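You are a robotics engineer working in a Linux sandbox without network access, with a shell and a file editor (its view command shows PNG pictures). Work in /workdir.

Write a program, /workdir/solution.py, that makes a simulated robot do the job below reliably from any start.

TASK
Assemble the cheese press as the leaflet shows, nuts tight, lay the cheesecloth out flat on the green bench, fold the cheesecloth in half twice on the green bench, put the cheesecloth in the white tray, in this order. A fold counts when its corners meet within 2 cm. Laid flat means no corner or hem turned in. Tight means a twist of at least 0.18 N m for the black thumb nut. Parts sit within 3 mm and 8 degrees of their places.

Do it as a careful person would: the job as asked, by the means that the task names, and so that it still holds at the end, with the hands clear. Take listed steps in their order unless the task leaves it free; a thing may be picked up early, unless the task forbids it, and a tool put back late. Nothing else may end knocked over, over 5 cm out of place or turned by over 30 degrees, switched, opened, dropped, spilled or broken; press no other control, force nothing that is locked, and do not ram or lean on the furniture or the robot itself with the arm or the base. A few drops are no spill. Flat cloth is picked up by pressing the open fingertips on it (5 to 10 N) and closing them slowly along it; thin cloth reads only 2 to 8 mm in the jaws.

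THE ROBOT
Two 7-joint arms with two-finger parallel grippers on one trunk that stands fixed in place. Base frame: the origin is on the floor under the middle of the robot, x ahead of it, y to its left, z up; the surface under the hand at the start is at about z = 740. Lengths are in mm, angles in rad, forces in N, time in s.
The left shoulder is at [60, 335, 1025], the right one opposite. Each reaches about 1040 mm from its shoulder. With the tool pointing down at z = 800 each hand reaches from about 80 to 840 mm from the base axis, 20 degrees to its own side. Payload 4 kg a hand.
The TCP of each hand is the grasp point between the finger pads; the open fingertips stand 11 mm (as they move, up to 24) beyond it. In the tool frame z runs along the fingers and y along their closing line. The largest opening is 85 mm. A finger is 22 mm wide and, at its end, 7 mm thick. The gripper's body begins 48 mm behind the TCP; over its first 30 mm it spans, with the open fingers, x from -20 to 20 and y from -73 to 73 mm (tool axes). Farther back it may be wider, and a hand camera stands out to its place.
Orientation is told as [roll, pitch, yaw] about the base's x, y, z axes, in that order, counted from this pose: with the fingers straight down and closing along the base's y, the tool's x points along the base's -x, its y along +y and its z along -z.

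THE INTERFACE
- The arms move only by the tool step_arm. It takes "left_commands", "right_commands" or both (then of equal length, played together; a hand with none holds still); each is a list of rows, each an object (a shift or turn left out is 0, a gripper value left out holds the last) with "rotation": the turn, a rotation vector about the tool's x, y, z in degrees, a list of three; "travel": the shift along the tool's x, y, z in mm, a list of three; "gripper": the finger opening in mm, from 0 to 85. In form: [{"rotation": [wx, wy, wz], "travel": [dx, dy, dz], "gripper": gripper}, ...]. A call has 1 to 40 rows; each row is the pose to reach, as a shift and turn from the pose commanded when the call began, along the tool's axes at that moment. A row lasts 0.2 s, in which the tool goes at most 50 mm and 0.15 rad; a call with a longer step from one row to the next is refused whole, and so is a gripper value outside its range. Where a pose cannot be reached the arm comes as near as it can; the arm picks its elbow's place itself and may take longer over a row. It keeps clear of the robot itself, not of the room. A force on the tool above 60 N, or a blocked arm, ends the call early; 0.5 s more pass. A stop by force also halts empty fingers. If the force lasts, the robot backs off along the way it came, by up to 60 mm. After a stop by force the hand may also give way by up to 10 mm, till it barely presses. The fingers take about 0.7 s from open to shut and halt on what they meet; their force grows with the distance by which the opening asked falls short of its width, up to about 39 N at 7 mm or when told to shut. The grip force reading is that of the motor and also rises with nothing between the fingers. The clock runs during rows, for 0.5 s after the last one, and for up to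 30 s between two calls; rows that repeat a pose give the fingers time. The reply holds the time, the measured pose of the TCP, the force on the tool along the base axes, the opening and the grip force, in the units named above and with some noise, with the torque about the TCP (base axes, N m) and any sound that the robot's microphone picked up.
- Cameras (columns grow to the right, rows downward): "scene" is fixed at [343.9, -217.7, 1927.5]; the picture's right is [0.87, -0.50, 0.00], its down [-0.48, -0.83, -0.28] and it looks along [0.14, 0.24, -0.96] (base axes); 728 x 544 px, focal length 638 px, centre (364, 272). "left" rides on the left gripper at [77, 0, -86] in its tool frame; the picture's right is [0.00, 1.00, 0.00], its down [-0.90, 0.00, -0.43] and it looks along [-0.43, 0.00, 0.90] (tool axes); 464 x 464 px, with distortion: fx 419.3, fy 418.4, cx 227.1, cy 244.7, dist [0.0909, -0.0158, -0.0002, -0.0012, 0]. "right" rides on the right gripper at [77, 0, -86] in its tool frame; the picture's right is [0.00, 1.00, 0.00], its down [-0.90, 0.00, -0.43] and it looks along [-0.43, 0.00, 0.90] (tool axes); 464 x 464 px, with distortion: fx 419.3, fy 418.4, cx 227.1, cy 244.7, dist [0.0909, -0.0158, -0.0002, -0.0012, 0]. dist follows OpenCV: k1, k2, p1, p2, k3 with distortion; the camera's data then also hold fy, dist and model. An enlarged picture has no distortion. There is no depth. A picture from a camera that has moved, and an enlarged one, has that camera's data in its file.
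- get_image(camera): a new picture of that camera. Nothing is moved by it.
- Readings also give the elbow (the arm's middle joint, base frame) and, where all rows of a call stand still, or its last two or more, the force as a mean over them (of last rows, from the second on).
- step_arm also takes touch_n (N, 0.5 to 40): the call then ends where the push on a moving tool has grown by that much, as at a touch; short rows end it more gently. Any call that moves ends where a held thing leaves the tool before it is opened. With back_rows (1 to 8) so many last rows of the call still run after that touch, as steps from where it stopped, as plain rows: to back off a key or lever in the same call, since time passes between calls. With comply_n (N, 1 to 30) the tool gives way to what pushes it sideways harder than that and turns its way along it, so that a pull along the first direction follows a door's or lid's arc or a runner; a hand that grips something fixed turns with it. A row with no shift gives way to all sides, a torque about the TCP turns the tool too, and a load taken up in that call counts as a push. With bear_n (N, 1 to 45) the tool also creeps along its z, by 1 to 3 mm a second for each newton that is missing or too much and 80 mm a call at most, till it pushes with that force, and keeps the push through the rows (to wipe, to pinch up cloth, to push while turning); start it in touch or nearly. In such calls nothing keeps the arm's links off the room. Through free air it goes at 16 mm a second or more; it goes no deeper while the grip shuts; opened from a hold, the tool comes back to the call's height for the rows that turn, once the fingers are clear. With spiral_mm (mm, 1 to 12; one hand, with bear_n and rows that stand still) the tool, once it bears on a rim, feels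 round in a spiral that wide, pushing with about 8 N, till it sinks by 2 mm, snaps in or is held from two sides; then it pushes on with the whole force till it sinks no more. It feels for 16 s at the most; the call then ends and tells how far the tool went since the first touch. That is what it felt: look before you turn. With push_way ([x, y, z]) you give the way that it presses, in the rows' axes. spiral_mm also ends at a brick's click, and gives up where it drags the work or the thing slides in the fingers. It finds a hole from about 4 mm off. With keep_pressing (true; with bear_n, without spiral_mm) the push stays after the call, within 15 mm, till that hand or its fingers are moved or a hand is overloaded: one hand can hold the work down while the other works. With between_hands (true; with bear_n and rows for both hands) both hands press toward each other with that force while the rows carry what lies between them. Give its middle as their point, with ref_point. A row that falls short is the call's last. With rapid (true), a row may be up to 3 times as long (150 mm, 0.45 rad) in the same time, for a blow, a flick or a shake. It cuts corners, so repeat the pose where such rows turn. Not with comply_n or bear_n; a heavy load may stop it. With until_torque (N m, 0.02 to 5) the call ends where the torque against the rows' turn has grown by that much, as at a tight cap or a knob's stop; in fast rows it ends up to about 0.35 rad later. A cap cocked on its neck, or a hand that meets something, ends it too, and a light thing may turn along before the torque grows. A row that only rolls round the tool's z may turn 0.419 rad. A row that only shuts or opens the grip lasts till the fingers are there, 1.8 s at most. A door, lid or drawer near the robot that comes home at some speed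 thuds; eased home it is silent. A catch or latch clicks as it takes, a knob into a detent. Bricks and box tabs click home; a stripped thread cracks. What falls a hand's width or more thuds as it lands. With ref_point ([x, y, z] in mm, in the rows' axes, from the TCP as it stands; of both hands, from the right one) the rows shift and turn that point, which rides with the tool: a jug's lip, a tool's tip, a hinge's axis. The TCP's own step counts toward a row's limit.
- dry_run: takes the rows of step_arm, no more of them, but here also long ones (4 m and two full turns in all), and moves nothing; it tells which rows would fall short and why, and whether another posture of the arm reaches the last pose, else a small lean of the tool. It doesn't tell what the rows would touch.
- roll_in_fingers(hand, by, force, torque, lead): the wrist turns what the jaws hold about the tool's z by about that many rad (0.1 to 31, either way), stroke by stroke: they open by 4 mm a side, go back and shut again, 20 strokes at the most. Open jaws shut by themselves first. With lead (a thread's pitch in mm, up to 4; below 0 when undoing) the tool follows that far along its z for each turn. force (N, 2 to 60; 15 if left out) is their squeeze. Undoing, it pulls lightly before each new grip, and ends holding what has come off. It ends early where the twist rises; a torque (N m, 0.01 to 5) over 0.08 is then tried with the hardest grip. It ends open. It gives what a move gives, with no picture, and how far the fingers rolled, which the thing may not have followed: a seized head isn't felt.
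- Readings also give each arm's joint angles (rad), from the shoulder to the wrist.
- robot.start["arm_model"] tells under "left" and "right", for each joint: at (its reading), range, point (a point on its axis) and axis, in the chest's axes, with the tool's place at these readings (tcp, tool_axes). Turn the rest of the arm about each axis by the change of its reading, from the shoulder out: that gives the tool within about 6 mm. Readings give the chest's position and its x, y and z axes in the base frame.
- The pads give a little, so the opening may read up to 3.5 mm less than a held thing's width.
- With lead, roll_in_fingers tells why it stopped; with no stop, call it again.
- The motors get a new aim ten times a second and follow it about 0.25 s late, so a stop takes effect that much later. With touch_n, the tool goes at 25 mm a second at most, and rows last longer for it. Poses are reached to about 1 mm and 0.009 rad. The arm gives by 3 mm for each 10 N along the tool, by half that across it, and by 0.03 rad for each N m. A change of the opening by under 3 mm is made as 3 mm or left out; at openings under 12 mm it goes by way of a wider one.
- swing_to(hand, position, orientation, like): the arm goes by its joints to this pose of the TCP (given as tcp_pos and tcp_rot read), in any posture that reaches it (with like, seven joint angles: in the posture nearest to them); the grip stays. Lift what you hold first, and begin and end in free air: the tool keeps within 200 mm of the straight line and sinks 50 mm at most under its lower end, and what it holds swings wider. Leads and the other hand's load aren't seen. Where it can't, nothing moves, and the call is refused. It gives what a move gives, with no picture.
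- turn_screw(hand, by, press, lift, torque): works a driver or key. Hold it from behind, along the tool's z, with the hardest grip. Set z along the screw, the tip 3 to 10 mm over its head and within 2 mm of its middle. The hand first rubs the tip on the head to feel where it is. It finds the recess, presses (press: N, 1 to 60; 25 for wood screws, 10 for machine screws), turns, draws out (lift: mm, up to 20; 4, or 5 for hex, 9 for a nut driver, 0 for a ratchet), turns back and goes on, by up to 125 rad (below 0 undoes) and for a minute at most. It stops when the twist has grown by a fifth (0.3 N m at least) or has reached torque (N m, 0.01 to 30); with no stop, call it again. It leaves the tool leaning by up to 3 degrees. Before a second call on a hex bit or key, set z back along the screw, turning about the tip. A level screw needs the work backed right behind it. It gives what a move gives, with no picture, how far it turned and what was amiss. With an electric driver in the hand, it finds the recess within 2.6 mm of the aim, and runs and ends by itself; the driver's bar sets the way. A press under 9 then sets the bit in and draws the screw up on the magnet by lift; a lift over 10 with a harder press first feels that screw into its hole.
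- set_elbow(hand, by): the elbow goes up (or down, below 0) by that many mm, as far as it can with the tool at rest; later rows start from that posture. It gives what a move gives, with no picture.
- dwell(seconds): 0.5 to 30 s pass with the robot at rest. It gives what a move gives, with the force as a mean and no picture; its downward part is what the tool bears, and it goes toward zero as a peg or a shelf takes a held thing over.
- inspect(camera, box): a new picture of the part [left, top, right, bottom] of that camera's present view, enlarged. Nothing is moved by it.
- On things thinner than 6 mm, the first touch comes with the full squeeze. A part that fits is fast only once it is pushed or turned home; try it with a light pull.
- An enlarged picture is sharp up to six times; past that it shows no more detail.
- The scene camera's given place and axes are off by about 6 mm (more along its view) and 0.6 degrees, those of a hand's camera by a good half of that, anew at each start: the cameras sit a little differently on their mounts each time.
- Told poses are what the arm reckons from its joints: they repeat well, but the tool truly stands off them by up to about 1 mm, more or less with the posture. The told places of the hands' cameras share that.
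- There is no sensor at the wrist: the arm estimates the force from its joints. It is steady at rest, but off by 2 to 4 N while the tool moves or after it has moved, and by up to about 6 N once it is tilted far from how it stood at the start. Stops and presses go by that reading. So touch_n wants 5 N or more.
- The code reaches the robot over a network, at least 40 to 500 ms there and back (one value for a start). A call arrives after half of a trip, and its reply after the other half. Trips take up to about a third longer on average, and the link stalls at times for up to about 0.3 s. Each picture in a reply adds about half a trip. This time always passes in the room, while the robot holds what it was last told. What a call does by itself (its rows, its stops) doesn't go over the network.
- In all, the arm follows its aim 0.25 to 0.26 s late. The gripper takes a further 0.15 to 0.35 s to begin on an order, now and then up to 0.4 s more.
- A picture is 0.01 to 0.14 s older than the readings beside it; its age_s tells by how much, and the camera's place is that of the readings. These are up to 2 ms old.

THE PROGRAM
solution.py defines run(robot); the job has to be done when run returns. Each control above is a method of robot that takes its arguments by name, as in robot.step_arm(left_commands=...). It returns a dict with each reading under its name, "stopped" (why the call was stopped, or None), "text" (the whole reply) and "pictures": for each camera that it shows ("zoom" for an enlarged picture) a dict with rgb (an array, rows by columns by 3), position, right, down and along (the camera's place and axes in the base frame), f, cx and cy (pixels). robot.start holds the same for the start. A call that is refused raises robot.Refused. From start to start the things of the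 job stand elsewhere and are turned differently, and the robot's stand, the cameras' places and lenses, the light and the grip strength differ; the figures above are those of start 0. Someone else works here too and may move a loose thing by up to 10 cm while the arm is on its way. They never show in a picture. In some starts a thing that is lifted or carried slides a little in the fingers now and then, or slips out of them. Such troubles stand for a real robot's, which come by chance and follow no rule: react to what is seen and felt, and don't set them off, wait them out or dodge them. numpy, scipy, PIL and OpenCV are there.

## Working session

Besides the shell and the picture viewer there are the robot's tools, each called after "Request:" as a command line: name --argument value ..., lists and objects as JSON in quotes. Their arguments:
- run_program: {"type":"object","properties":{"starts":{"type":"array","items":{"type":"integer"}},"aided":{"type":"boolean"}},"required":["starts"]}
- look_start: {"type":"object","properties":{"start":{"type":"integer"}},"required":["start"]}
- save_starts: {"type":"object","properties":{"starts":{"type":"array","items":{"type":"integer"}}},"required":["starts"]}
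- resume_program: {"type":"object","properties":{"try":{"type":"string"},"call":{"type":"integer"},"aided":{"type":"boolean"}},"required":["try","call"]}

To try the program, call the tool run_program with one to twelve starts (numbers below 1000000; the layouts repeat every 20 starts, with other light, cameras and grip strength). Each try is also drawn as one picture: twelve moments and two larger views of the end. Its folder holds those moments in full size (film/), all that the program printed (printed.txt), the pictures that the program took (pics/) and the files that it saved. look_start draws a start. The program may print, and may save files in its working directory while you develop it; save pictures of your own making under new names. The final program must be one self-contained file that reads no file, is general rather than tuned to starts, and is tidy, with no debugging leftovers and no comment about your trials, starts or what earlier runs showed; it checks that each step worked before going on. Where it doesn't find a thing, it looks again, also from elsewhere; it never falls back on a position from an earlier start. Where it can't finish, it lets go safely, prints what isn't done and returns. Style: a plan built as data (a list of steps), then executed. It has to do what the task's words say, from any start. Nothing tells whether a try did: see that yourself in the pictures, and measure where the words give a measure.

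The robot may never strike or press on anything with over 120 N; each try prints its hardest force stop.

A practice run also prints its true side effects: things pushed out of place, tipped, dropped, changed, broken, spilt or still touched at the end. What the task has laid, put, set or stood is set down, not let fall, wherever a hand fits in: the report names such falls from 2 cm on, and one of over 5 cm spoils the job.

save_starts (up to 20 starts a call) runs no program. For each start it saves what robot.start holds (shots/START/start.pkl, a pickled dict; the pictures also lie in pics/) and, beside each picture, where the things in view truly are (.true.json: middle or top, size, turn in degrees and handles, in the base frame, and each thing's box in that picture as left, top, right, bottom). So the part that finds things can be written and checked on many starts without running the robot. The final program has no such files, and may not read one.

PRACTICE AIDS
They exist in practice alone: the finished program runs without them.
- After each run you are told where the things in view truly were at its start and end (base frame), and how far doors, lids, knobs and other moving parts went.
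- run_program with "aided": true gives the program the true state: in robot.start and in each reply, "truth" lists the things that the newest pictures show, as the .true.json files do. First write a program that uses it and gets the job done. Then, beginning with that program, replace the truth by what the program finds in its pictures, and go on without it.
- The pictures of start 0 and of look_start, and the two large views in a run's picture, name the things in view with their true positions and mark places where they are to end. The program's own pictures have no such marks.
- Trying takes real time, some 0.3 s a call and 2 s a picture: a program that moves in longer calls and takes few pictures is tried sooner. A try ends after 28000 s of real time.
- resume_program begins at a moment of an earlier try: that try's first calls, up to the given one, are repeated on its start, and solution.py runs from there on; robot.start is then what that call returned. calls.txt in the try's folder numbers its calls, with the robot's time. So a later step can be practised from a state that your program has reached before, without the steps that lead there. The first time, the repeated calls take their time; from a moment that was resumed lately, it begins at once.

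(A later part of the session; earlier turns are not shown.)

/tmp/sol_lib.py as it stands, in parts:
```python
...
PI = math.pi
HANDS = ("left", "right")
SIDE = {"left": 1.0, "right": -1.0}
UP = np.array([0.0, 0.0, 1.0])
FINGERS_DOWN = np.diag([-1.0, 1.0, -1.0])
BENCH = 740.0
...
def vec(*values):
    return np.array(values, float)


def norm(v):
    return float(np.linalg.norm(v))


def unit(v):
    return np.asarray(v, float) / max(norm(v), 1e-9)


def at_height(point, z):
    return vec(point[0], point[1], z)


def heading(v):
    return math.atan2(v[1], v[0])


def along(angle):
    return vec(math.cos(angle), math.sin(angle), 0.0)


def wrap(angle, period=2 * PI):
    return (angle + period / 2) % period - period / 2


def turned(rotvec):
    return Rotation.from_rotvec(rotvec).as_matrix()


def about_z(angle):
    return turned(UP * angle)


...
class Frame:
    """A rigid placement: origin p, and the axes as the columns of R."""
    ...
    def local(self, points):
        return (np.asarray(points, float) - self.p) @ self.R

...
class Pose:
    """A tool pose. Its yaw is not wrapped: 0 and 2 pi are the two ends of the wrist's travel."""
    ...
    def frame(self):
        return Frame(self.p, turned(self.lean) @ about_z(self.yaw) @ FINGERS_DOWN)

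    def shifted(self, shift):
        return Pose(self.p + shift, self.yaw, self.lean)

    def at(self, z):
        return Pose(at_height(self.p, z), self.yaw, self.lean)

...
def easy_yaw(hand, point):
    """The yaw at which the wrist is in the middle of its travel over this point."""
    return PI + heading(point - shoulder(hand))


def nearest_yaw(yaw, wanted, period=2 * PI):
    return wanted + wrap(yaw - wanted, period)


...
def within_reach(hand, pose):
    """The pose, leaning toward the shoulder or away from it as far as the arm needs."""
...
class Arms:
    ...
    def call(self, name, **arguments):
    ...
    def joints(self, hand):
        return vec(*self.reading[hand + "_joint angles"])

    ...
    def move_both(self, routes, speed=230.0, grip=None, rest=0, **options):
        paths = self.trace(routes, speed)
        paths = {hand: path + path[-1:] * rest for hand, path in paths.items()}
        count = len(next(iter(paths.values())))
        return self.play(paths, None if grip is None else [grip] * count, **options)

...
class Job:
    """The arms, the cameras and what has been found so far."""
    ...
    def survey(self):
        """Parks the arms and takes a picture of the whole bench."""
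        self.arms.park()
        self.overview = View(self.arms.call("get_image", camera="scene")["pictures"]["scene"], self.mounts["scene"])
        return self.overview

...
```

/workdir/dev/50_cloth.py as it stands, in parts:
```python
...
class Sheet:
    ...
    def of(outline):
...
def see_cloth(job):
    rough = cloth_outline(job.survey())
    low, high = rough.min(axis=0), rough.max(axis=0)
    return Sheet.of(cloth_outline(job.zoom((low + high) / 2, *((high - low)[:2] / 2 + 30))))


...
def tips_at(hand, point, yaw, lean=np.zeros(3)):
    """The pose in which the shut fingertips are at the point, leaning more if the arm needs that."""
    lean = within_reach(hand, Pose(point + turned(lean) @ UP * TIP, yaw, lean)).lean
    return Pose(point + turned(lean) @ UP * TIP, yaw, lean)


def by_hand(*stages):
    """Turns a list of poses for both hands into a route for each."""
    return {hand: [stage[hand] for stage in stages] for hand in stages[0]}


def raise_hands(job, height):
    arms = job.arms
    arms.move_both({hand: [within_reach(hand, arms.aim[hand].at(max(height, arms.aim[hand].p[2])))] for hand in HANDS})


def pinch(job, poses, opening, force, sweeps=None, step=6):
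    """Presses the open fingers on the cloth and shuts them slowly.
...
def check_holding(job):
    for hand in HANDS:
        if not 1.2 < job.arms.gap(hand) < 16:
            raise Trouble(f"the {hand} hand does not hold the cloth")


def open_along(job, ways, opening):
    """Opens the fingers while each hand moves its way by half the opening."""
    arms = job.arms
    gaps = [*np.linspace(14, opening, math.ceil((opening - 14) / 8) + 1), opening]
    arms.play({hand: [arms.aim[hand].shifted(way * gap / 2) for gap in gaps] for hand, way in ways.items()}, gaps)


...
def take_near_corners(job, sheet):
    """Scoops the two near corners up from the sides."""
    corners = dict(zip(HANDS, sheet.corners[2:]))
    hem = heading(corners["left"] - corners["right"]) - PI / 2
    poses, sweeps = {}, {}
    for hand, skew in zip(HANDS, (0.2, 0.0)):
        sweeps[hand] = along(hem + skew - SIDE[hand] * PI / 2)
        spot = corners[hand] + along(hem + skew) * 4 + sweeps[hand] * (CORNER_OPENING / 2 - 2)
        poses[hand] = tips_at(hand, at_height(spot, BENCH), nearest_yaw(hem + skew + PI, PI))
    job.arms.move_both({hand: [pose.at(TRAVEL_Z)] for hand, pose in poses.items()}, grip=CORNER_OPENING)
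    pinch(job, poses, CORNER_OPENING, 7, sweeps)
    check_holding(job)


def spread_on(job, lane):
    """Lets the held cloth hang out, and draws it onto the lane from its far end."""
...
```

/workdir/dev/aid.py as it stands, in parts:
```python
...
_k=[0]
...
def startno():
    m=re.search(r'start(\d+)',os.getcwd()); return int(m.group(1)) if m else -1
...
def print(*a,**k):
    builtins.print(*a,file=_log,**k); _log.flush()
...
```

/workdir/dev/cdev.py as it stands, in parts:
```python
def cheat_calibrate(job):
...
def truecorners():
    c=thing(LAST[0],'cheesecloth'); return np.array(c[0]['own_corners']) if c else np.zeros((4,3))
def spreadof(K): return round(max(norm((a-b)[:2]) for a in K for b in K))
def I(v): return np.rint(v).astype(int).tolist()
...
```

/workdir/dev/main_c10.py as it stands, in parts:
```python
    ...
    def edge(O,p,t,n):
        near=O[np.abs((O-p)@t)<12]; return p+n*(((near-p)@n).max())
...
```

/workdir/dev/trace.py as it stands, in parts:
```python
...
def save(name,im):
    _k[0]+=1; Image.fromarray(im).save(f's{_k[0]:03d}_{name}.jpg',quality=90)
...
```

```bash
cd /workdir; cat dev/cdev.py dev/main_c12.py dev/main_c13.py dev/cs.sh dev/aid.py; tail -3 runs/028_start35/calls.txt; ls runs/028_start35
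```

```text
def cheat_calibrate(job):
    T=job.arms.reading
    v=job.survey(); T=job.arms.reading if 'truth' in job.arms.reading else job.arms.robot.start
    for kind,name,pts in((BASE,'cheese press base',[vec(x,0,23) for x in(-72,72)]),(TRAY,'white tray',[vec(x,0,30) for x in(-110,110)])):
        t=thing(job.arms.robot.start,name)[0]; seen=find_from_afar(v,kind,vec(*t['centre']),60)[0]
        true=Frame(at_height(t['centre'],BENCH),about_z(nearest_yaw(math.radians(t['yaw']),seen.yaw,kind.period)))
        job.scene.remount(np.zeros(6)); px=[job.scene.pixels(seen.place(p)) for p in pts]
        for p,u in zip(pts,px):
            job.scene.remount(job.mounts['scene']); job.add_landmark(job.scene.on_level(u,true.place(p)[2]),true.place(p))
        v.remount(np.zeros(6))
    return true
LAST=[None]
_call2=Arms.call
def _keepreply(self,name,**k):
    r=_call2(self,name,**k)
    if r.get('pictures') and 'truth' in r: LAST[0]=r
    return r
Arms.call=_keepreply
_zoom=Job.zoom
def _z(self,*a):
    v=_zoom(self,*a); _k[0]+=1; Image.fromarray(v.rgb).save(f's{_k[0]:02d}_z.png'); return v
Job.zoom=_z
def truecorners():
    c=thing(LAST[0],'cheesecloth'); return np.array(c[0]['own_corners']) if c else np.zeros((4,3))
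def spreadof(K): return round(max(norm((a-b)[:2]) for a in K for b in K))
def I(v): return np.rint(v).astype(int).tolist()
def gaps(job): return [job.arms.gap(h) for h in HANDS]
_ch=check_holding
def check_holding(job):
    print(' g',*gaps(job)); _ch(job)
def hang(job,tag,hands=HANDS):
    for h in hands: hsnap(job.arms,tag+h,h)
    K=truecorners(); g=job.arms; m=np.mean([g.tool(h).place(UP*24) for h in HANDS],0); return K-m
def run(robot):
    job=Job(robot); g=job.arms; n=startno(); v=(n//20-1)%7
    h1,op1,t1,op2,fl=[(122,40,3,60,30),(140,40,0,60,38),(140,50,3,70,30),(140,60,0,70,38),(122,76,0,80,30),(140,76,3,80,45),(100,50,0,50,24)][v]
    print('V',h1,op1,t1,op2,fl); WIDE.half=h1
    tray=cheat_calibrate(job)
    try:
        s=see_cloth(job)
        lane=Frame(vec(490,27,BENCH))
        take_near_corners(job,s); spread_on(job,lane)
        s=see_cloth(job); K=truecorners(); print('flat',I(s.frame.local(K)[:,:2].ravel()))
        l,r=(np.mean(s.span(0,y),axis=0) for y in(122,-122)); a=heading(l-r)
        lift_by_crease(job,WIDE,at_height((l+r)/2,BENCH+2),a,op1,8,taut=t1)
        K=hang(job,'h1'); print('H1',I(K[0]-K[3]),I(K[1]-K[2]))
        lay_down(job,WIDE,lane.place(vec(75,0,0)),PI/2,1,op1/2,clear=op1/2-10)
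        s=see_cloth(job); K=truecorners(); print('F1',I(s.size),'miss',I((K[0]-K[3])[:2]),I((K[1]-K[2])[:2]))
        nr,fr=(np.mean(s.span(1,x),axis=0) for x in(-50,50)); a=PI+s.frame.yaw
        lift_by_crease(job,NARROW,at_height((nr+fr)/2,BENCH+4),a,op2,10)
        K=hang(job,'h2'); print('H2 x',I(K[:,0]),'z',I(K[:,2]))
        lay_down(job,NARROW,lane.place(vec(0,-75,0)),PI,-1,op2/2,clear=op2/2-10)
        s=see_cloth(job); K=truecorners(); D=K-K.mean(0); print('F2',I(s.size),'SPREAD',spreadof(K),'x',I(D[:,0]),'y',I(D[:,1]))
        a=PI+s.frame.yaw; op=fl+8
        lift_by_crease(job,NARROW,at_height(s.frame.place(vec(0,-s.size[1]/2+fl-op/2,0)),BENCH+6),a,op,8,sweep=s.frame.R[:,1])
        K=hang(job,'h3',['right']); print('H3 x',I(K[:,0]),'z',I(K[:,2]))
        ty=wrap(tray.yaw,PI/2)
        lay_down(job,NARROW,at_height(tray.p+along(ty+PI/2)*72,744),PI+ty,1,fl*.7,drag=20,roll=.5,opening=24,clear=3)
        s=see_cloth(job); K=truecorners(); D=K-K.mean(0); print('TRAY',I(s.size),'SPREAD',spreadof(K),'x',I(D[:,0]),'y',I(D[:,1]))
    except Trouble as t: print('TROUBLE',t); job.survey()
def lift2(job,hold,middle,angle,op,force,tag):
    arms=job.arms; poses=hold.poses(middle,angle)
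    outside = {hand: pose.shifted(along(angle) * 50 * SIDE[hand]) for hand, pose in poses.items()}
    arms.move_both({hand: [within_reach(hand, outside[hand].at(960)), poses[hand].at(860)] for hand in HANDS}, grip=op)
    touch={h:p.shifted(UP*(11*math.sin(norm(p.lean))-(TIP-fingertip(op))*math.cos(norm(p.lean)))) for h,p in poses.items()}
    arms.move_both({h:[p.shifted(UP*r) for r in (40,8,4,1)] for h,p in touch.items()},grip=op)
    arms.play({h:[arms.aim[h]]*4 for h in HANDS},bear_n=force); zs(job,tag)
    G=[*np.linspace(op,14,math.ceil((op-14)/6)+1)[1:]]; k=len(G)//2; prev=op
    for gs in (G[:k],G[k:],[0,0,0,0]):
        arms.play({h:[arms.aim[h].shifted(UP*.7*(fingertip(w+6)-fingertip(prev+6))) for w in gs] for h in HANDS},gs,bear_n=force); prev=gs[-1]; zs(job,tag)
    check_holding(job)
    arms.move_both(by_hand(hold.poses(at_height(middle,BENCH+40),angle)),speed=60); zs(job,tag); print(' g',*gaps(job))
    arms.move_both(by_hand(hold.poses(at_height(middle,BENCH+190),angle)),speed=130); check_holding(job)
def zs(job,tag):
    r=job.arms.call('get_image',camera='right'); _k[0]+=1; Image.fromarray(r['pictures']['right']['rgb'][120:400,87:367]).save(f's{_k[0]:02d}_{tag}.png')
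def run(robot):
    job=Job(robot); g=job.arms; n=startno(); v=(n//20-1)%7
    inset,op2,lean,op3,in3=[(4,44,.2,50,16),(8,44,.2,56,20),(4,56,.2,50,16),(8,56,.2,60,22),(14,56,.2,50,20),(4,76,.2,56,16),(6,50,.05,50,16)][v]
    print('V',inset,op2,lean,op3,in3); WIDE.half=128
    tray=cheat_calibrate(job)
    try:
        s=see_cloth(job)
        lane=Frame(vec(490,27,BENCH))
        take_near_corners(job,s); spread_on(job,lane)
        s=see_cloth(job); K=truecorners(); print('flat',I(s.frame.local(K)[3,:2]))
        l,r=(np.mean(s.span(0,y),axis=0) for y in(122,-122)); a=heading(l-r)
        lift_by_crease(job,WIDE,at_height((l+r)/2,BENCH+2),a,48,8,taut=2)
        lay_down(job,WIDE,lane.place(vec(-70,0,0)),PI/2,-1,24,clear=14)
        s=see_cloth(job); K=truecorners(); print('F1',I(s.size),'miss',I((K[0]-K[3])[:2]),I((K[1]-K[2])[:2]))
        c=np.mean([np.mean(s.span(1,x),axis=0) for x in(-50,50)],axis=0); a=PI+s.frame.yaw; f=s.frame.R[:,0]
        lo,hi=[(p-c)@f for p in s.span(0,0)]; hi-=inset+11; lo+=22
        H=Hold((hi-lo)/2,{'left':.42-lean,'right':lean},NARROW.facing)
        lift2(job,H,at_height(c+f*(lo+hi)/2,BENCH+4),a,op2,8,'p2')
        K=hang(job,'h2',['right']); print('H2 x',I(K[:,0]),'z',I(K[:,2]))
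        lay_down(job,H,lane.place(vec(0,-75,0)),PI,-1,op2/2,clear=op2/2-10)
        s=see_cloth(job); K=truecorners(); D=K-K.mean(0); print('F2',I(s.size),'SPREAD',spreadof(K),'x',I(D[:,0]),'y',I(D[:,1]))
        a=PI+s.frame.yaw; H=Hold(56,{'left':.25,'right':.2},NARROW.facing)
        lift2(job,H,at_height(s.frame.place(vec(2,-s.size[1]/2+in3,0)),BENCH+6),a,op3,8,'p3')
        K=hang(job,'h3',['right']); print('H3 x',I(K[:,0]),'z',I(K[:,2]))
        ty=wrap(tray.yaw,PI/2)
        lay_down(job,H,at_height(tray.p+along(ty+PI/2)*72,744),PI+ty,1,22,drag=20,roll=.5,opening=24,clear=3)
        s=see_cloth(job); K=truecorners(); D=K-K.mean(0); print('TRAY',I(s.size),'SPREAD',spreadof(K),'x',I(D[:,0]),'y',I(D[:,1]))
    except Trouble as t: print('TROUBLE',t); job.survey()
#!/bin/bash
for d in $(ls -d /workdir/runs/$1* | sort -V); do echo "## $(basename $d) $(grep -v '   cloth' $d/log.txt | grep -v 'stops so far[^|]*$' | cut -c1-${2:-130} | tr '\n' ';' | sed 's/  */ /g; s/, /,/g') $(grep -A12 Traceback $d/printed.txt | tail -4)"; done
import pickle
from PIL import Image
np.set_printoptions(precision=1,suppress=True,linewidth=200)
def proj(c,P):
    d=np.asarray(P,float)-c['position']; z=d@c['along']
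    return np.stack([c['cx']+c['f']*(d@c['right'])/z,c['cy']+c['f']*(d@c['down'])/z],-1)
def things(T):
    if isinstance(T,dict): T=T.get('scene',T)
    if isinstance(T,dict): T=T['things']
    return T
def thing(r,n):
    return [t for t in things(r['truth']) if t['name']==n]
_k=[0]
def snap(g,name,c,half=220,z=760):
    sc=g.robot.start['pictures']['scene'] if 'scene' in g.robot.start['pictures'] else SC[0]
    P=np.array([[c[0]+a*half,c[1]+b*half,z] for a in(-1,1) for b in(-1,1)]); u=proj(sc,P)
    box=np.clip([*u.min(0),*u.max(0)],0,[728,544,728,544])
    r=g.call('inspect',camera='scene',box=[int(x) for x in box])
    _k[0]+=1; Image.fromarray(r['pictures']['zoom']['rgb']).save(f's{_k[0]:02d}_{name}.png')
    return r
SC=[None]
def hsnap(g,name,h):
    r=g.call('get_image',camera=h)
    _k[0]+=1; Image.fromarray(r['pictures'][h]['rgb']).save(f's{_k[0]:02d}_{name}.png')
    return r
def state(g,tag,hands=HANDS):
    print(tag,'t',g.reading['time_s'],*[f"{h[0]}: {g.tool(h).p} F{g.force(h)} gap {g.gap(h)} grip {g.reading[h+'_grasp_force']}" for h in hands], g.reading['stopped'] or '')
import os,re
def startno():
    m=re.search(r'start(\d+)',os.getcwd()); return int(m.group(1)) if m else -1
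def cloth(r):
    c=thing(r,'cheesecloth')
    if not c: print('no cloth'); return None
    c=c[0]; print('   cloth',np.array(c['own_corners']).astype(int).tolist(),'top',c['top_z'],'open',c['lies_open']); return np.array(c['own_corners'])
import builtins
_log=open('log.txt','a')
def print(*a,**k):
    builtins.print(*a,file=_log,**k); _log.flush()
_call=Arms.call
def _logged(self,name,**k):
    try: r=_call(self,name,**k)
    except Trouble as e:
        print('  !!',e); raise
    self.ncall=getattr(self,'ncall',0)+1
    if 'left_tcp_pos' in r:
        extra=[l for l in r['text'].split('\n') if not re.match(r'(left_|right_|chest|time_s|(left|right) joints allow)',l)]
        extra=[l.split('; the commanded')[0] for l in extra if 'as much as was asked' not in l and 'amount asked' not in l and not l.startswith('picture')]
        if extra: print(f'  #{self.ncall} {name}:',' | '.join(extra)[:400])
        if any('short' in l for l in extra): print('     q',np.array(r['left_joint angles']).round(2).tolist(),np.array(r['right_joint angles']).round(2).tolist())
    return r
Arms.call=_logged
70 163.2 s step_arm
71 163.4 s get_image
72 163.7 s inspect
calls.txt
film
film.png
log.txt
pics
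printed.txt
s01_z.png
s02_z.png
s03_z.png
s04_p2.png
s05_p2.png
s06_p2.png
s07_p2.png
s08_p2.png
s09_h2right.png
s10_z.png
s11_p3.png
s12_p3.png
s13_p3.png
s14_p3.png
s15_p3.png
s16_h3right.png
s17_z.png
solution.py
```

```bash
cd /workdir; for r in 026 027 028; do dev/cs.sh $r; done 2>&1 | cut -c1-220 | head -150
```

```text
## 026_start35 V 40 10 50 6;err0 [0,-3,1,0]; g 2.3 2.0; g 2.3 2.0;flat [490,24] [310,306] -0.06 0.99 K [164,-156,155,152,-158,143,-135,-148]; g 4.1 2.9; g 2.0 2.0; g 2.0 2.0;F1 [158,318] miss [-6,-10] [1,-4]; g 6.4 10.7;
## 026_start55 V 40 16 50 6;err0 [1,-1,0,2]; g 3.2 2.0; g 2.0 2.0;flat [491,23] [310,306] -0.06 0.99 K [164,-157,154,151,-162,144,-135,-149]; g 5.2 2.0; g 2.0 2.0; g 2.0 2.0;F1 [157,321] miss [0,-17] [-3,-31]; g 6.8 2.8;
## 026_start75 V 50 10 50 6;err0 [1,-1,0,1]; g 1.6 2.0; g 1.6 2.0;flat [491,25] [311,307] -0.05 0.99 K [163,-156,156,152,-161,146,-147,-152]; g 2.0 1.6; g 2.0 1.6; g 2.0 1.6;F1 [158,318] miss [-3,-11] [1,-7]; g 8.0 7.2; 
## 026_start95 V 50 16 50 6;err0 [2,-1,1,1]; g 1.6 1.9; g 1.6 1.9;flat [493,27] [311,305] -0.02 0.99 K [163,-156,156,151,-161,147,-142,-146]; g 1.9 1.6; g 1.9 1.6; g 1.9 1.6;F1 [159,318] miss [-4,-13] [0,-8]; g 7.3 10.5;
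## 026_start115 V 46 24 50 6;err0 [0,-2,-1,1]; g 3.6 1.9; g 2.4 1.9;flat [492,23] [310,306] -0.05 0.99 K [162,-156,156,153,-159,146,-147,-150]; g 1.9 4.3; g 1.9 1.9; g 1.9 1.9;F1 [159,317] miss [-3,-12] [2,-8]; g 7.2 3.6
## 026_start135 V 40 10 60 6;err0 [1,-1,-1,1]; g 2.4 2.4; g 2.0 2.4;flat [492,26] [311,307] -0.04 0.99 K [162,-155,156,152,-159,146,-146,-152]; g 2.4 2.0; g 1.5 2.0; g 1.5 2.0;F1 [153,329] miss [-3,-42] [-37,-33]; g 0.0 
## 026_start155 V 46 10 50 3;err0 [0,-2,-1,1]; g 4.0 3.6; g 2.3 2.1;flat [492,23] [312,308] -0.05 1.0 K [163,-156,157,154,-161,147,-146,-150]; g 2.1 4.4; g 2.1 2.1; g 2.1 2.1;F1 [158,324] miss [2,-18] [-19,-18]; g 6.7 10
## 027_start35 V 122 40 3 60 30; g 5.2 2.0; g 2.0 2.0;flat [163,-156,156,151,-160,146,-134,-148]; g 4.9 2.0; g 2.0 2.0;H1 [-2,-8,-5] [-3,-2,1]; g 2.0 2.0;F1 [158,318] miss [-6,-10] [2,-5]; g 12.5 11.9; g 12.5 11.9;H2 x [
## 027_start55 V 140 40 0 60 38; g 2.0 4.4; g 2.0 2.0;flat [163,-157,155,151,-161,146,-147,-151]; g 2.4 4.4; g 2.4 2.0;H1 [-9,-13,2] [-5,-13,-3]; g 2.4 2.0;F1 [157,321] miss [-1,-13] [1,-12]; g 2.8 12.0; g 2.8 11.6;H2 x 
## 027_start75 V 140 50 3 70 30; g 1.6 2.0; g 1.6 2.0;flat [161,-155,155,152,-161,143,-136,-148]; g 2.0 2.0; g 2.0 2.0;H1 [-6,-8,0] [7,-12,2]; g 2.0 2.0; #30 step_arm: left hand out of reach,approached as far as the arm 
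## 027_start95 V 140 60 0 70 38; g 3.5 1.9; g 1.6 1.9;flat [163,-156,156,151,-160,146,-148,-151]; g 5.7 9.7; #23 step_arm: stopped in row 5 (left hand): the held thing left the tool; g 0.0 9.7;TROUBLE the left hand does 
## 027_start115 V 122 76 0 80 30; g 4.1 2.9; g 1.9 2.4;flat [162,-156,156,153,-160,145,-147,-150]; g 4.1 2.4; g 2.4 2.4;H1 [17,-7,-8] [12,-5,1]; g 2.4 2.4;F1 [147,315] miss [-8,-6] [2,-4]; g 5.5 6.0; g 3.1 3.1;H2 x [-60,
## 027_start135 V 140 76 3 80 45; g 2.0 2.0; g 2.0 2.0;flat [163,-154,156,152,-160,145,-143,-148]; g 2.4 2.0; g 2.4 2.0;H1 [-5,-5,-12] [0,-2,-3]; g 2.4 2.0; #30 step_arm: left hand out of reach,approached as far as the a
## 027_start155 V 100 50 0 50 24; g 2.3 2.1; g 2.1 2.1;flat [163,-155,158,153,-160,148,-147,-151]; g 3.6 2.1; g 2.1 2.1;H1 [-2,-11,-6] [19,-5,3]; g 2.1 2.1;F1 [157,318] miss [-7,-8] [3,-2]; g 2.1 7.6; g 2.1 2.7;H2 x [3,4
## 028_start35 V 4 44 0.2 50 16; g 4.3 2.0; g 2.0 2.0;flat [-135,-148]; g 4.9 5.2; g 2.0 2.0; g 2.0 2.0;F1 [156,320] miss [11,-9] [2,-8]; g 2.0 3.2; g 2.0 2.3; g 2.0 2.3;H2 x [53,55,55,50] z [-141,-137,-150,-143]; g 2.0 
## 028_start55 V 8 44 0.2 56 20; g 4.0 2.0; g 2.0 2.0;flat [-146,-153]; g 2.0 5.6; #23 step_arm: stopped in row 5 (right hand): the held thing left the tool; g 2.0 0.0;TROUBLE the right hand does not hold the cloth; 
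## 028_start75 V 4 56 0.2 50 16; g 3.2 2.0; g 1.6 2.0;flat [-136,-147]; g 5.2 2.0; g 2.0 2.0; g 2.0 2.0;F1 [155,306] miss [14,-15] [103,45]; g 3.6 2.4; g 3.6 2.4; g 3.6 2.4;H2 x [72,72,48,62] z [-133,-126,-149,-127]; g 3
## 028_start95 V 8 56 0.2 60 22; g 1.6 1.9; g 1.6 1.9;flat [-148,-150]; g 1.6 1.9; g 1.6 1.9; g 1.6 1.9;F1 [155,320] miss [12,-22] [2,-11]; g 4.1 9.7; g 2.7 9.2; g 2.7 9.2;H2 x [47,58,6,-4] z [-141,-129,-169,-167]; g 2.7
## 028_start115 V 14 56 0.2 50 20; g 3.1 1.9; g 2.4 1.9;flat [-147,-150]; g 1.9 1.9; g 1.9 1.9; g 1.9 1.9;F1 [154,323] miss [14,-16] [18,-15]; g 5.5 12.0; g 2.4 11.5; g 2.4 11.5;H2 x [63,80,11,-70] z [-140,-125,-183,-183
## 028_start135 V 4 76 0.2 56 16; g 2.4 2.4; g 2.0 2.4;flat [-147,-152]; g 6.5 2.4; #23 step_arm: stopped in row 3 (left hand): the held thing left the tool; g 0.0 2.4;TROUBLE the left hand does not hold the cloth; 
## 028_start155 V 6 50 0.05 50 16; g 2.7 3.6; g 2.3 2.3;flat [-146,-151]; g 2.1 5.2; g 2.1 2.1; g 2.1 2.1;F1 [155,325] miss [2,-12] [6,-14]; #31 step_arm: left hand out of reach,approached as far as the arm can: row 17 (
```

```bash
cd /workdir; for r in 026 027 028; do for d in $(ls -d runs/$r* | sort -V); do echo "$(basename $d) $(sed -n '1p;/^F1/,$p' $d/log.txt | grep -v '^ *q\|#' | cut -c1-80 | tr '\n' ';' | sed 's/  */ /g; s/, /,/g')"; done; done | cut -c1-420; python3 - <<'E'
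import json,glob
f=sorted(glob.glob('/workdir/shots/15/*true.json')+glob.glob('/workdir/shots/*/pics/*true.json')+glob.glob('/workdir/pics/*true.json'))[:1]
print(f)
T=json.load(open(f[0])); T=T['things'] if isinstance(T,dict) else T
print([t for t in T if 'cloth' in t['name']])
E
which gcc g++ cc; python3 -c "import numba" 
```

```text
026_start35 V 40 10 50 6;F1 [158,318] miss [-6,-10] [1,-4]; g 6.4 10.7; g 2.0 9.6; g 2.0 9.6;F2 [197,140] SPREAD 176 [41,-10,95,45,-72,-12,-63,-23]; g 5.2 4.3; g 4.3 1.7; g 4.3 1.7;TRAY [192,120] SPREAD 180 [104,-28,8,58,-76,-8,-36,-24];
026_start55 V 40 16 50 6;F1 [157,321] miss [0,-17] [-3,-31]; g 6.8 2.8; g 2.0 2.0; g 2.0 2.0;F2 [155,167] SPREAD 84 [15,-20,42,26,-40,8,-17,-14]; g 3.2 2.4; g 2.0 2.0; g 2.0 2.0;TRAY [147,165] SPREAD 141 [4,-1,67,-5,-68,36,-3,-30];
026_start75 V 50 10 50 6;F1 [158,318] miss [-3,-11] [1,-7]; g 8.0 7.2; g 2.8 2.4; g 2.8 2.4;F2 [160,161] SPREAD 37 [0,9,5,11,1,5,-5,-25]; g 2.8 2.8; g 2.8 2.8; g 2.8 2.8;TRAY [155,165] SPREAD 34 [-7,-20,18,-6,-2,12,-8,14];
026_start95 V 50 16 50 6;F1 [159,318] miss [-4,-13] [0,-8]; g 7.3 10.5; g 2.7 9.7; g 2.7 9.7;F2 [164,157] SPREAD 35 [-8,10,7,10,6,4,-6,-24]; g 3.2 2.4; g 2.7 1.9; g 2.7 1.9;TRAY [161,164] SPREAD 45 [-13,-9,16,-14,1,28,-5,-6];
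026_start115 V 46 24 50 6;F1 [159,317] miss [-3,-12] [2,-8]; g 7.2 3.6; g 1.9 2.9; g 1.9 2.9;F2 [155,172] SPREAD 81 [20,3,25,33,-27,0,-19,-35]; g 50.4 5.5;TROUBLE the left hand does not hold the cloth;
026_start135 V 40 10 60 6;F1 [153,329] miss [-3,-42] [-37,-33]; g 0.0 4.1;TROUBLE the left hand does not hold the cloth;
026_start155 V 46 10 50 3;F1 [158,324] miss [2,-18] [-19,-18]; g 6.7 10.7; g 2.1 10.5; g 2.1 10.5;F2 [150,189] SPREAD 172 [53,-12,65,56,-57,16,-61,-61]; g 7.1 1.7; g 3.1 1.7; g 3.1 1.7;TRAY [149,147] SPREAD 157 [60,-32,76,-24,-72,13,-66,44];
027_start35 V 122 40 3 60 30;F1 [158,318] miss [-6,-10] [2,-5]; g 12.5 11.9; g 12.5 11.9;H2 x [96,94,-60,-67] z [-181,-183,-144,-128]; g 12.5 11.9;F2 [179,130] SPREAD 204 x [56,108,-86,-80] y [-8,48,-8,-32]; g 2.3 4.3; g 2.3 2.3;H3 x [46,111,-58,-74] z [-183,-144,-121,-93]; g 2.3 2.3;TRAY [175,136] SPREAD 201 x [74,96,-80,-90] y [6,-42,4,33];
027_start55 V 140 40 0 60 38;F1 [157,321] miss [-1,-13] [1,-12]; g 2.8 12.0; g 2.8 11.6;H2 x [-73,-61,-69,-74] z [-144,-147,-131,-125]; g 2.8 11.6;F2 [162,159] SPREAD 27 x [-5,8,-1,-3] y [-10,14,4,-8]; g 4.0 7.6; g 3.6 2.4;H3 x [-93,-64,-78,-69] z [-144,-129,-107,-146]; g 3.6 2.4;TRAY [151,151] SPREAD 76 x [-30,17,-3,16] y [-24,36,23,-34];
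027_start75 V 140 50 3 70 30;F1 [158,319] miss [-1,-7] [8,-7]; g 2.8 4.8; g 2.4 2.8;H2 x [-42,-82,-84,-44] z [-139,-124,-123,-122]; g 2.4 2.8;F2 [174,162] SPREAD 44 x [23,-17,-21,16] y [8,0,2,-9]; g 4.4 6.0; g 2.0 2.4;H3 x [-7,-24,-78,-41] z [-182,-179,-123,-153]; g 2.0 2.4;TRAY [179,149] SPREAD 89 x [21,36,-51,-7] y [-13,26,9,-23];
027_start95 V 140 60 0 70 38;
027_start115 V 122 76 0 80 30;F1 [147,315] miss [-8,-6] [2,-4]; g 5.5 6.0; g 3.1 3.1;H2 x [-60,-52,-56,-43] z [-127,-130,-125,-121]; g 3.1 3.1;F2 [148,153] SPREAD 21 x [-10,6,-8,12] y [0,4,-1,-3]; g 1.9 5.5; g 1.9 2.4;H3 x [90,102,-59,-35] z [-184,-184,-125,-155]; g 1.9 1.9;TRAY [155,164] SPREAD 162 x [59,70,-75,-53] y [-39,-27,46,21];
027_start135 V 140 76 3 80 45;F1 [150,291] miss [-14,-2] [0,-4]; g 4.1 4.4; g 4.1 2.7;H2 x [-47,-82,-86,-27] z [-118,-111,-107,-110]; g 4.1 2.7;F2 [169,150] SPREAD 67 x [22,-25,-32,35] y [14,-2,-6,-4]; g 2.4 4.4; g 2.0 3.2;H3 x [-38,-50,-89,-47] z [-149,-137,-109,-124]; g 2.0 3.2;TRAY [129,125] SPREAD 107 x [32,40,-58,-14] y [-21,0,35,-14];
027_start155 V 100 50 0 50 24;F1 [157,318] miss [-7,-8] [3,-2]; g 2.1 7.6; g 2.1 2.7;H2 x [3,4,-53,-47] z [-184,-182,-144,-137]; g 2.1 2.7;F2 [154,170] SPREAD 107 x [32,36,-42,-26] y [30,34,-12,-52]; g 3.6 2.1; g 2.3 2.1;H3 x [5,8,-94,-81] z [-185,-185,-115,-104]; g 2.3 2.1;TRAY [167,146] SPREAD 182 x [14,102,-77,-39] y [-22,-10,21,11];
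028_start35 V 4 44 0.2 50 16;F1 [156,320] miss [11,-9] [2,-8]; g 2.0 3.2; g 2.0 2.3; g 2.0 2.3;H2 x [53,55,55,50] z [-141,-137,-150,-143]; g 2.0 2.3;F2 [148,161] SPREAD 32 x [-6,10,7,-11] y [-6,2,15,-12]; g 6.7 7.2; g 2.3 6.4; g 2.3 6.4;H3 x [37,63,43,34] z [-136,-109,-141,-130]; g 2.3 6.4;TRAY [134,146] SPREAD 43 x [-5,10,3,-9] y [-24,16,13,-6];
028_start55 V 8 44 0.2 56 20;
028_start75 V 4 56 0.2 50 16;F1 [155,306] miss [14,-15] [103,45]; g 3.6 2.4; g 3.6 2.4; g 3.6 2.4;H2 x [72,72,48,62] z [-133,-126,-149,-127]; g 3.6 2.4;F2 [155,159] SPREAD 30 x [4,9,-11,-3] y [-6,-4,18,-8]; g 6.4 4.8; g 2.4 2.0; g 2.4 2.0;H3 x [49,79,37,59] z [-148,-102,-144,-135]; g 2.4 2.0;TRAY [154,155] SPREAD 83 x [0,29,-32,4] y [-24,45,-12,-10];
028_start95 V 8 56 0.2 60 22;F1 [155,320] miss [12,-22] [2,-11]; g 4.1 9.7; g 2.7 9.2; g 2.7 9.2;H2 x [47,58,6,-4] z [-141,-129,-169,-167]; g 2.7 9.2;F2 [152,171] SPREAD 73 x [23,29,-15,-36] y [-7,-20,14,13]; g 4.3 6.5; g 4.1 3.2; g 4.1 3.2;H3 x [89,72,2,11] z [-116,-94,-135,-157]; g 4.1 3.2;TRAY [164,162] SPREAD 105 x [43,36,-43,-36] y [-1,46,-15,-30];
028_start115 V 14 56 0.2 50 20;F1 [154,323] miss [14,-16] [18,-15]; g 5.5 12.0; g 2.4 11.5; g 2.4 11.5;H2 x [63,80,11,-70] z [-140,-125,-183,-183]; g 2.4 11.5;F2 [172,170] SPREAD 173 x [42,66,-8,-100] y [-14,-34,34,16]; g 3.1 2.9; g 2.9 2.9; g 2.9 2.9;H3 x [79,97,5,-58] z [-113,-94,-152,-142]; g 2.9 2.9;TROUBLE the cloth was not found;
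028_start135 V 4 76 0.2 56 16;
028_start155 V 6 50 0.05 50 16;F1 [155,325] miss [2,-12] [6,-14]; g 2.1 12.0; g 2.1 12.0; g 2.1 12.0;H2 x [65,79,-33,-67] z [-141,-123,-181,-182]; g 2.1 12.0;F2 [182,119] SPREAD 244 x [96,106,-128,-74] y [-2,-17,54,-35]; g 6.3 3.6; g 2.3 3.6; g 2.3 3.6;H3 x [120,84,-112,-97] z [-99,-97,-119,-146]; g 2.3 3.1;TRAY [217,121] SPREAD 221 x [106,90,-115,-80] y [-6,36,4,-34];
['/workdir/shots/0/pics/000_left.true.json']
[{'name': 'cheesecloth', 'centre': [504.0, -19.0, 748.0], 'corners': [[355.0, 63.0, 741.0], [389.0, -156.0, 742.0], [641.0, -134.0, 741.0], [645.0, 66.0, 741.0]], 'top_z': 792.0, 'own_corners': [[641.0, -134.0, 741.0], [645.0, 66.0, 741.0], [355.0, 63.0, 741.0], [389.0, -156.0, 742.0]], 'lies_open': 0.61, 'box': [-23, 47, 154, 334]}, {'name': 'cloth tray', 'top': [678.0, -311.0, 744.0], 'size': [234.0, 234.0], 'yaw': -81.0}]which: no gcc in (/usr/local/sbin:/usr/local/bin:/usr/sbin:/usr/bin:/sbin:/bin)
which: no g++ in (/usr/local/sbin:/usr/local/bin:/usr/sbin:/usr/bin:/sbin:/bin)
which: no cc in (/usr/local/sbin:/usr/local/bin:/usr/sbin:/usr/bin:/sbin:/bin)
Traceback (most recent call last):
  File "<string>", line 1, in <module>
    import numba
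ModuleNotFoundError: No module named 'numba'
```

```bash
cd /workdir; cat dev/35_job.py dev/80_exec.py; grep -n "def fingertip" -A6 dev/*.py | head -12; python3 - <<'E'
import pickle
s=pickle.load(open('/workdir/shots/0/start.pkl','rb'))
for j in s['arm_model']['left']['joints'] if 'joints' in s['arm_model']['left'] else s['arm_model']['left']: print(j)
E
cat dev/show.py dev/build.sh
```

```text
# ---------------------------------------------------------------- what the robot knows

class Job:
    """The arms, the cameras and what has been found so far."""

    def __init__(self, robot):
        self.arms = Arms(robot)
        self.scene = View(self.arms.call("get_image", camera="scene")["pictures"]["scene"])
        self.mounts = {camera: np.zeros(6) for camera in ("scene", *HANDS)}
        self.landmarks = []
        self.overview = None
        self.base = None
        self.fitted = []
        self.loose_nuts = []
        self.carried = None
        self.wound = {-ROD_X: 0.0, ROD_X: 0.0}

    def look(self, hand):
        picture = self.arms.call("get_image", camera=hand)["pictures"][hand]
        return View(picture, self.mounts[hand], [(fingers(self.arms.gap(hand)), self.arms.tool(hand))])

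    def zoom(self, centre, half_x, half_y):
        """An enlarged scene picture of this part of the bench."""
        corners = [at_height(centre, BENCH + 20) + vec(a * half_x, b * half_y, 0) for a in (-1, 1) for b in (-1, 1)]
        pixels = self.scene.pixels(np.array(corners))
        box = np.clip([*pixels.min(0), *pixels.max(0)], 0, [*self.scene.size] * 2)
        reply = self.arms.call("inspect", camera="scene", box=[int(value) for value in box])
        return View(reply["pictures"]["zoom"], self.mounts["scene"])

    def survey(self):
        """Parks the arms and takes a picture of the whole bench."""
        self.arms.park()
        self.overview = View(self.arms.call("get_image", camera="scene")["pictures"]["scene"], self.mounts["scene"])
        return self.overview

    def add_landmark(self, seen, true):
        """Corrects the scene camera by a point that it showed at seen and a hand's camera at true."""
        self.scene.remount(self.mounts["scene"])
        self.landmarks.append((self.scene.pixels(seen), true))
        pixels, points = (np.array(part) for part in zip(*self.landmarks))

        def misses(mount):
            self.scene.remount(mount)
            return np.r_[(self.scene.pixels(points) - pixels).ravel() / 0.7, mount / (2 * MOUNT_DOUBT)]

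        self.mounts["scene"] = least_squares(misses, np.zeros(6), x_scale=MOUNT_DOUBT, loss="soft_l1").x
        self.scene.remount(self.mounts["scene"])

    def free_spot(self, footprint):
        """A level frame on bare bench in the left hand's easy reach, with room for these (x, radius) discs."""
        step = 5.0
        ground = np.stack(np.meshgrid(np.arange(200, 850, step), np.arange(-250, 600, step), BENCH, indexing="ij"), -1)[:, :, 0]
        pixels = self.overview.pixels(ground)
        tints = sample(self.overview.bench_tints(2.0), pixels)
        bare = (tints[..., 0] < 0.17) & (np.abs(tints[..., 1] + 0.02) < 0.1) & self.overview.shows(pixels)
        room = ndimage.distance_transform_edt(np.pad(cleaned(bare), 1))[1:-1, 1:-1] * step
        distance = np.linalg.norm((ground - shoulder("left"))[..., :2], axis=-1)
        awkward = 0.5 * np.maximum(np.abs(distance - 470) - 170, 0) + 0.01 * distance
        for rod in rods_of(self.base):
            awkward += np.maximum(125 - np.linalg.norm(ground - rod, axis=-1), 0)
        choices = []
        for yaw in np.arange(12) * PI / 12:
            spare = np.min([ndimage.shift(room, -along(yaw)[:2] * x / step, order=0) - radius for x, radius in footprint], axis=0)
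            rating = np.minimum(spare, 20) - awkward
            choices.append((rating.max(), ground.reshape(-1, 3)[rating.argmax()], yaw))
        _, place, yaw = max(choices, key=lambda choice: choice[0])
        return Frame(place, about_z(yaw))


# ---------------------------------------------------------------- carrying out a plan

@dataclass
class Step:
    """One step of the plan. Its action checks its own result and raises Trouble if that is not right."""
    name: str
    action: object
    arguments: tuple = ()
    tries: int = 4


def recover(job):
    """Sets down what is carried and takes the hands up, open, from wherever they were stopped."""
    arms = job.arms
    for hand in HANDS:
        arms.resync(hand)
    if job.carried is not None:
        part = job.carried[0]
        arms.grip("left", 0)
        if arms.gap("left") > part.width - 3.5:
            set_down(job)
        job.carried = None
    if "right_still pressing with" in arms.reading:
        release_base(job)
    for hand in HANDS:
        if arms.tool(hand).p[2] < 930:
            arms.grip(hand, min(85.0, max(arms.gap(hand) + 14, 30)))
            arms.move(hand, within_reach(hand, arms.aim[hand].at(950)), speed=120)


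def attempt(job, step):
    """Tries a step till it works or its tries are used up. Returns whether it worked."""
    for _ in range(step.tries):
        try:
            step.action(job, *step.arguments)
            return True
        except Trouble as trouble:
            print(f"{step.name}: {trouble}")
        try:
            recover(job)
        except Trouble as trouble:
            print(f"clearing up: {trouble}")
    return False
dev/25_models.py:74:def fingertip(gap):
dev/25_models.py-75-    """How far the fingertips stand beyond the TCP at this opening."""
dev/25_models.py-76-    return float(np.interp(gap, [0, 20, 40, 60, 85], [24.3, 23.8, 22.2, 18.8, 11.0]))
dev/25_models.py-77-
dev/25_models.py-78-
dev/25_models.py-79-def fingers(gap):
dev/25_models.py-80-    """The fingers and their knuckles in the tool's frame, a little too large."""
at
range
point
axis
slides
tcp
tool_axes
import sys; sys.path.insert(0,'/workdir/dev')
from tools import *
run=sys.argv[1]; pat=sys.argv[2] if len(sys.argv)>2 else 's[0-9]*.png'; cols=int(sys.argv[3]) if len(sys.argv)>3 else 4; w=int(sys.argv[4]) if len(sys.argv)>4 else 1600
fs=[f for p in pat.split(",") for f in sorted(glob.glob(f"/workdir/runs/{run}/{p}"),key=lambda f:(int(f.split("/")[3].split("start")[1]),f))]
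sheet([np.array(Image.open(f).convert('RGB')) for f in fs],cols,'a',w,labels=[f.split('/')[3].split('start')[1]+' '+os.path.basename(f)[:-4] for f in fs])
#!/bin/bash
# usage: build.sh [dev mains...]  -> solution.py
cd /workdir
cat dev/[1-9][0-9]_*.py "$@" > solution.py && python3 -m py_compile solution.py
```

```bash
cd /workdir; python3 - <<'E'
import pickle
s=pickle.load(open('/workdir/shots/0/start.pkl','rb'))
print(s['arm_model']['left']['range'])
E
cat > dev/nip.py <<'E'

@dataclass
class Nip:
    """One hand's hold on an edge: where the shut fingertips are and which way the edge faces.

    camera is +1 or -1 for the way along the edge that the camera is on; splay leans the wrist that same way.
    """
    point: np.ndarray
    out: float
    camera: float
    splay: float = 0.0

    def pose(self, hand, shift=np.zeros(3), roll=0.0):
        ridge = along(self.out + self.camera * PI / 2)
        yaw = nearest_yaw(heading(ridge) + PI, easy_yaw(hand, self.point))
        turn = (turned(np.cross(UP, -along(self.out)) * roll) @ turned(np.cross(UP, ridge) * self.splay)
                @ about_z(yaw) @ FINGERS_DOWN)
        level = Pose.of(Frame(self.point, turn), yaw)
        return tips_at(hand, self.point + shift, level.yaw, level.lean)


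def scoop(job, nips, opening, force=7, outside=4, high=940):
    """nips: at the edge. Returns nips at the shut fingertips."""
    arms=job.arms
    poses={h:n.pose(h,along(n.out)*(outside-opening/2)) for h,n in nips.items()}
    apart=unit(at_height(poses['left'].p-poses['right'].p,0))
    arms.move_both({h:[within_reach(h,p.shifted(apart*SIDE[h]*50).at(high)),p.at(850)] for h,p in poses.items()},grip=opening)
    pinch(job,poses,opening,force,{h:-along(n.out) for h,n in nips.items()})
    check_holding(job)
    return {h:Nip(n.point+along(n.out)*(outside-opening),n.out,n.camera,n.splay) for h,n in nips.items()}

def carry_over(job,held,ends,roll,height):
    arms=job.arms
    def stage(share,z,r):
        return {h:Nip(n.point+(ends[h].point-n.point)*share,n.out+(ends[h].out-n.out)*share,n.camera,n.splay+(ends[h].splay-n.splay)*share).pose(h,UP*z,roll*r) for h,n in held.items()}
    D=np.mean([norm(ends[h].point-held[h].point) for h in HANDS])
    arms.move_both(by_hand(stage(.04,18,0),stage(.42,.42*D,.4),stage(.58,.42*D,.6),stage(.88,height+.12*D,1)),speed=110)
    check_holding(job)
    arms.move_both(by_hand(stage(1,height,1)),speed=60,rest=1)

def let_fall_out(job,ends,roll,opening,wipe,tag,cam):
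    arms=job.arms
    zs(job,tag,cam)
    ways={h:-along(n.out) for h,n in ends.items()}
    open_along(job,{h:w+UP*math.sin(roll) for h,w in ways.items()},opening)
    zs(job,tag,cam)
    arms.move_both({h:[arms.aim[h].shifted(ways[h]*wipe)] for h in HANDS},speed=70)
    zs(job,tag,cam)
    arms.move_both({h:[within_reach(h,arms.aim[h].shifted(ways[h]*10+UP*40))] for h in HANDS},speed=100)

def zs(job,tag,cam='right'):
    r=job.arms.call('get_image',camera=cam); _k[0]+=1; Image.fromarray(r['pictures'][cam]['rgb'][90:410,67:387]).save(f's{_k[0]:02d}_{tag}.png')
def report(job,tag):
    s=see_cloth(job); K=truecorners(); D=K-K.mean(0); print(tag,I(s.size),'SPREAD',spreadof(K),'x',I(D[:,0]),'y',I(D[:,1]),'z',I(K[:,2]-740)); return s
def Q(job): print(' q',*[job.arms.joints(h).round(1).tolist() for h in HANDS])
E
cat > dev/main_c14.py <<'E'
def run(robot):
    job=Job(robot); g=job.arms; n=startno(); v=(n//20-1)%7
    op,roll,wipe,h,r2=[(44,0,55,7,0),(44,.3,20,9,.3),(44,.6,20,11,.3),(36,.3,20,9,.3),(36,.6,20,11,.35),(44,.3,55,9,.2),(28,.45,20,9,.3)][v]
    print('V',op,roll,wipe,h,r2)
    tray=cheat_calibrate(job)
    try:
        s=see_cloth(job)
        lane=Frame(vec(490,27,BENCH))
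        take_near_corners(job,s); spread_on(job,lane)
        s=see_cloth(job); K=truecorners(); print('flat',I(s.frame.local(K)[:,:2].ravel()))
        C=[at_height(c,BENCH) for c in s.corners]; X,Y=s.frame.R[:,0],s.frame.R[:,1]; o=s.frame.yaw+PI/2
        held=scoop(job,{'left':Nip(C[2]+X*15,o,-1,0),'right':Nip(C[1]-X*15,o,-1,-.2)},op)
        ends={'left':Nip(C[3]+X*15+Y*(op-2),o,-1,0),'right':Nip(C[0]-X*15+Y*(op-2),o,-1,-.1)}
        carry_over(job,held,ends,roll,h); let_fall_out(job,ends,roll,50,wipe,'f1','right')
        s=see_cloth(job); K=truecorners(); print('F1',I(s.size),'miss',I(K[1]-K[0]),I(K[2]-K[3]))
        C=[at_height(c,BENCH) for c in s.corners]; X,Y=s.frame.R[:,0],s.frame.R[:,1]; o=s.frame.yaw+PI
        held=scoop(job,{'left':Nip(C[2]-Y*18,o,1,-.4),'right':Nip(C[3]+Y*18,o,-1,-.4)},op,8,6)
        ends={'left':Nip(C[1]-Y*18-X*(op-2),o,1,-.4),'right':Nip(C[0]+Y*18-X*(op-2),o,-1,-.4)}
        carry_over(job,held,ends,r2,h+3); Q(job); let_fall_out(job,ends,r2,50,wipe,'f2','right')
        s=report(job,'F2')
        C=[at_height(c,BENCH) for c in s.corners]; X,Y=s.frame.R[:,0],s.frame.R[:,1]; o=s.frame.yaw
        held=scoop(job,{'left':Nip(C[1]-Y*20,o,-1,-.3),'right':Nip(C[0]+Y*20,o,-1,.2)},48,8,6); zs(job,'t')
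        half=norm(held['left'].point-held['right'].point)/2; mid=(held['left'].point+held['right'].point)/2
        def st(m,a,z): return {h:Nip(at_height(m,z)+along(a+PI/2)*half*SIDE[h],a,-1,held[h].splay).pose(h) for h in HANDS}
        ty=wrap(tray.yaw,PI/2)+PI/2; t=along(ty)
        g.move_both(by_hand(st(mid-X*5,o,770),st(mid-X*60,o,925)),speed=110); check_holding(job); Q(job)
        g.move_both(by_hand(st(tray.p-t*95,ty,925)),speed=130,rest=2); check_holding(job)
        g.move_both(by_hand(st(tray.p-t*95,ty,875),st(tray.p+t*0,ty,785),st(tray.p+t*40,ty,752)),speed=100,rest=1)
        open_along(job,dict.fromkeys(HANDS,t),40); raise_hands(job,850)
        report(job,'TRAY')
    except Trouble as t: print('TROUBLE',t); job.survey()
E
sed -i 's/for hand, skew in zip(HANDS, (0.2, 0.0)):/for hand, skew in zip(HANDS, (0.2, -0.2)):/' dev/50_cloth.py
dev/build.sh dev/aid.py dev/cdev.py dev/nip.py dev/main_c14.py
```

```text
[[-3.05433, 3.05433], [-2.19911, 2.19911], [-3.05433, 3.05433], [0.03491, 2.53073], [-3.05433, 3.05433], [-2.04204, 2.04204], [-3.05433, 3.05433]]
```

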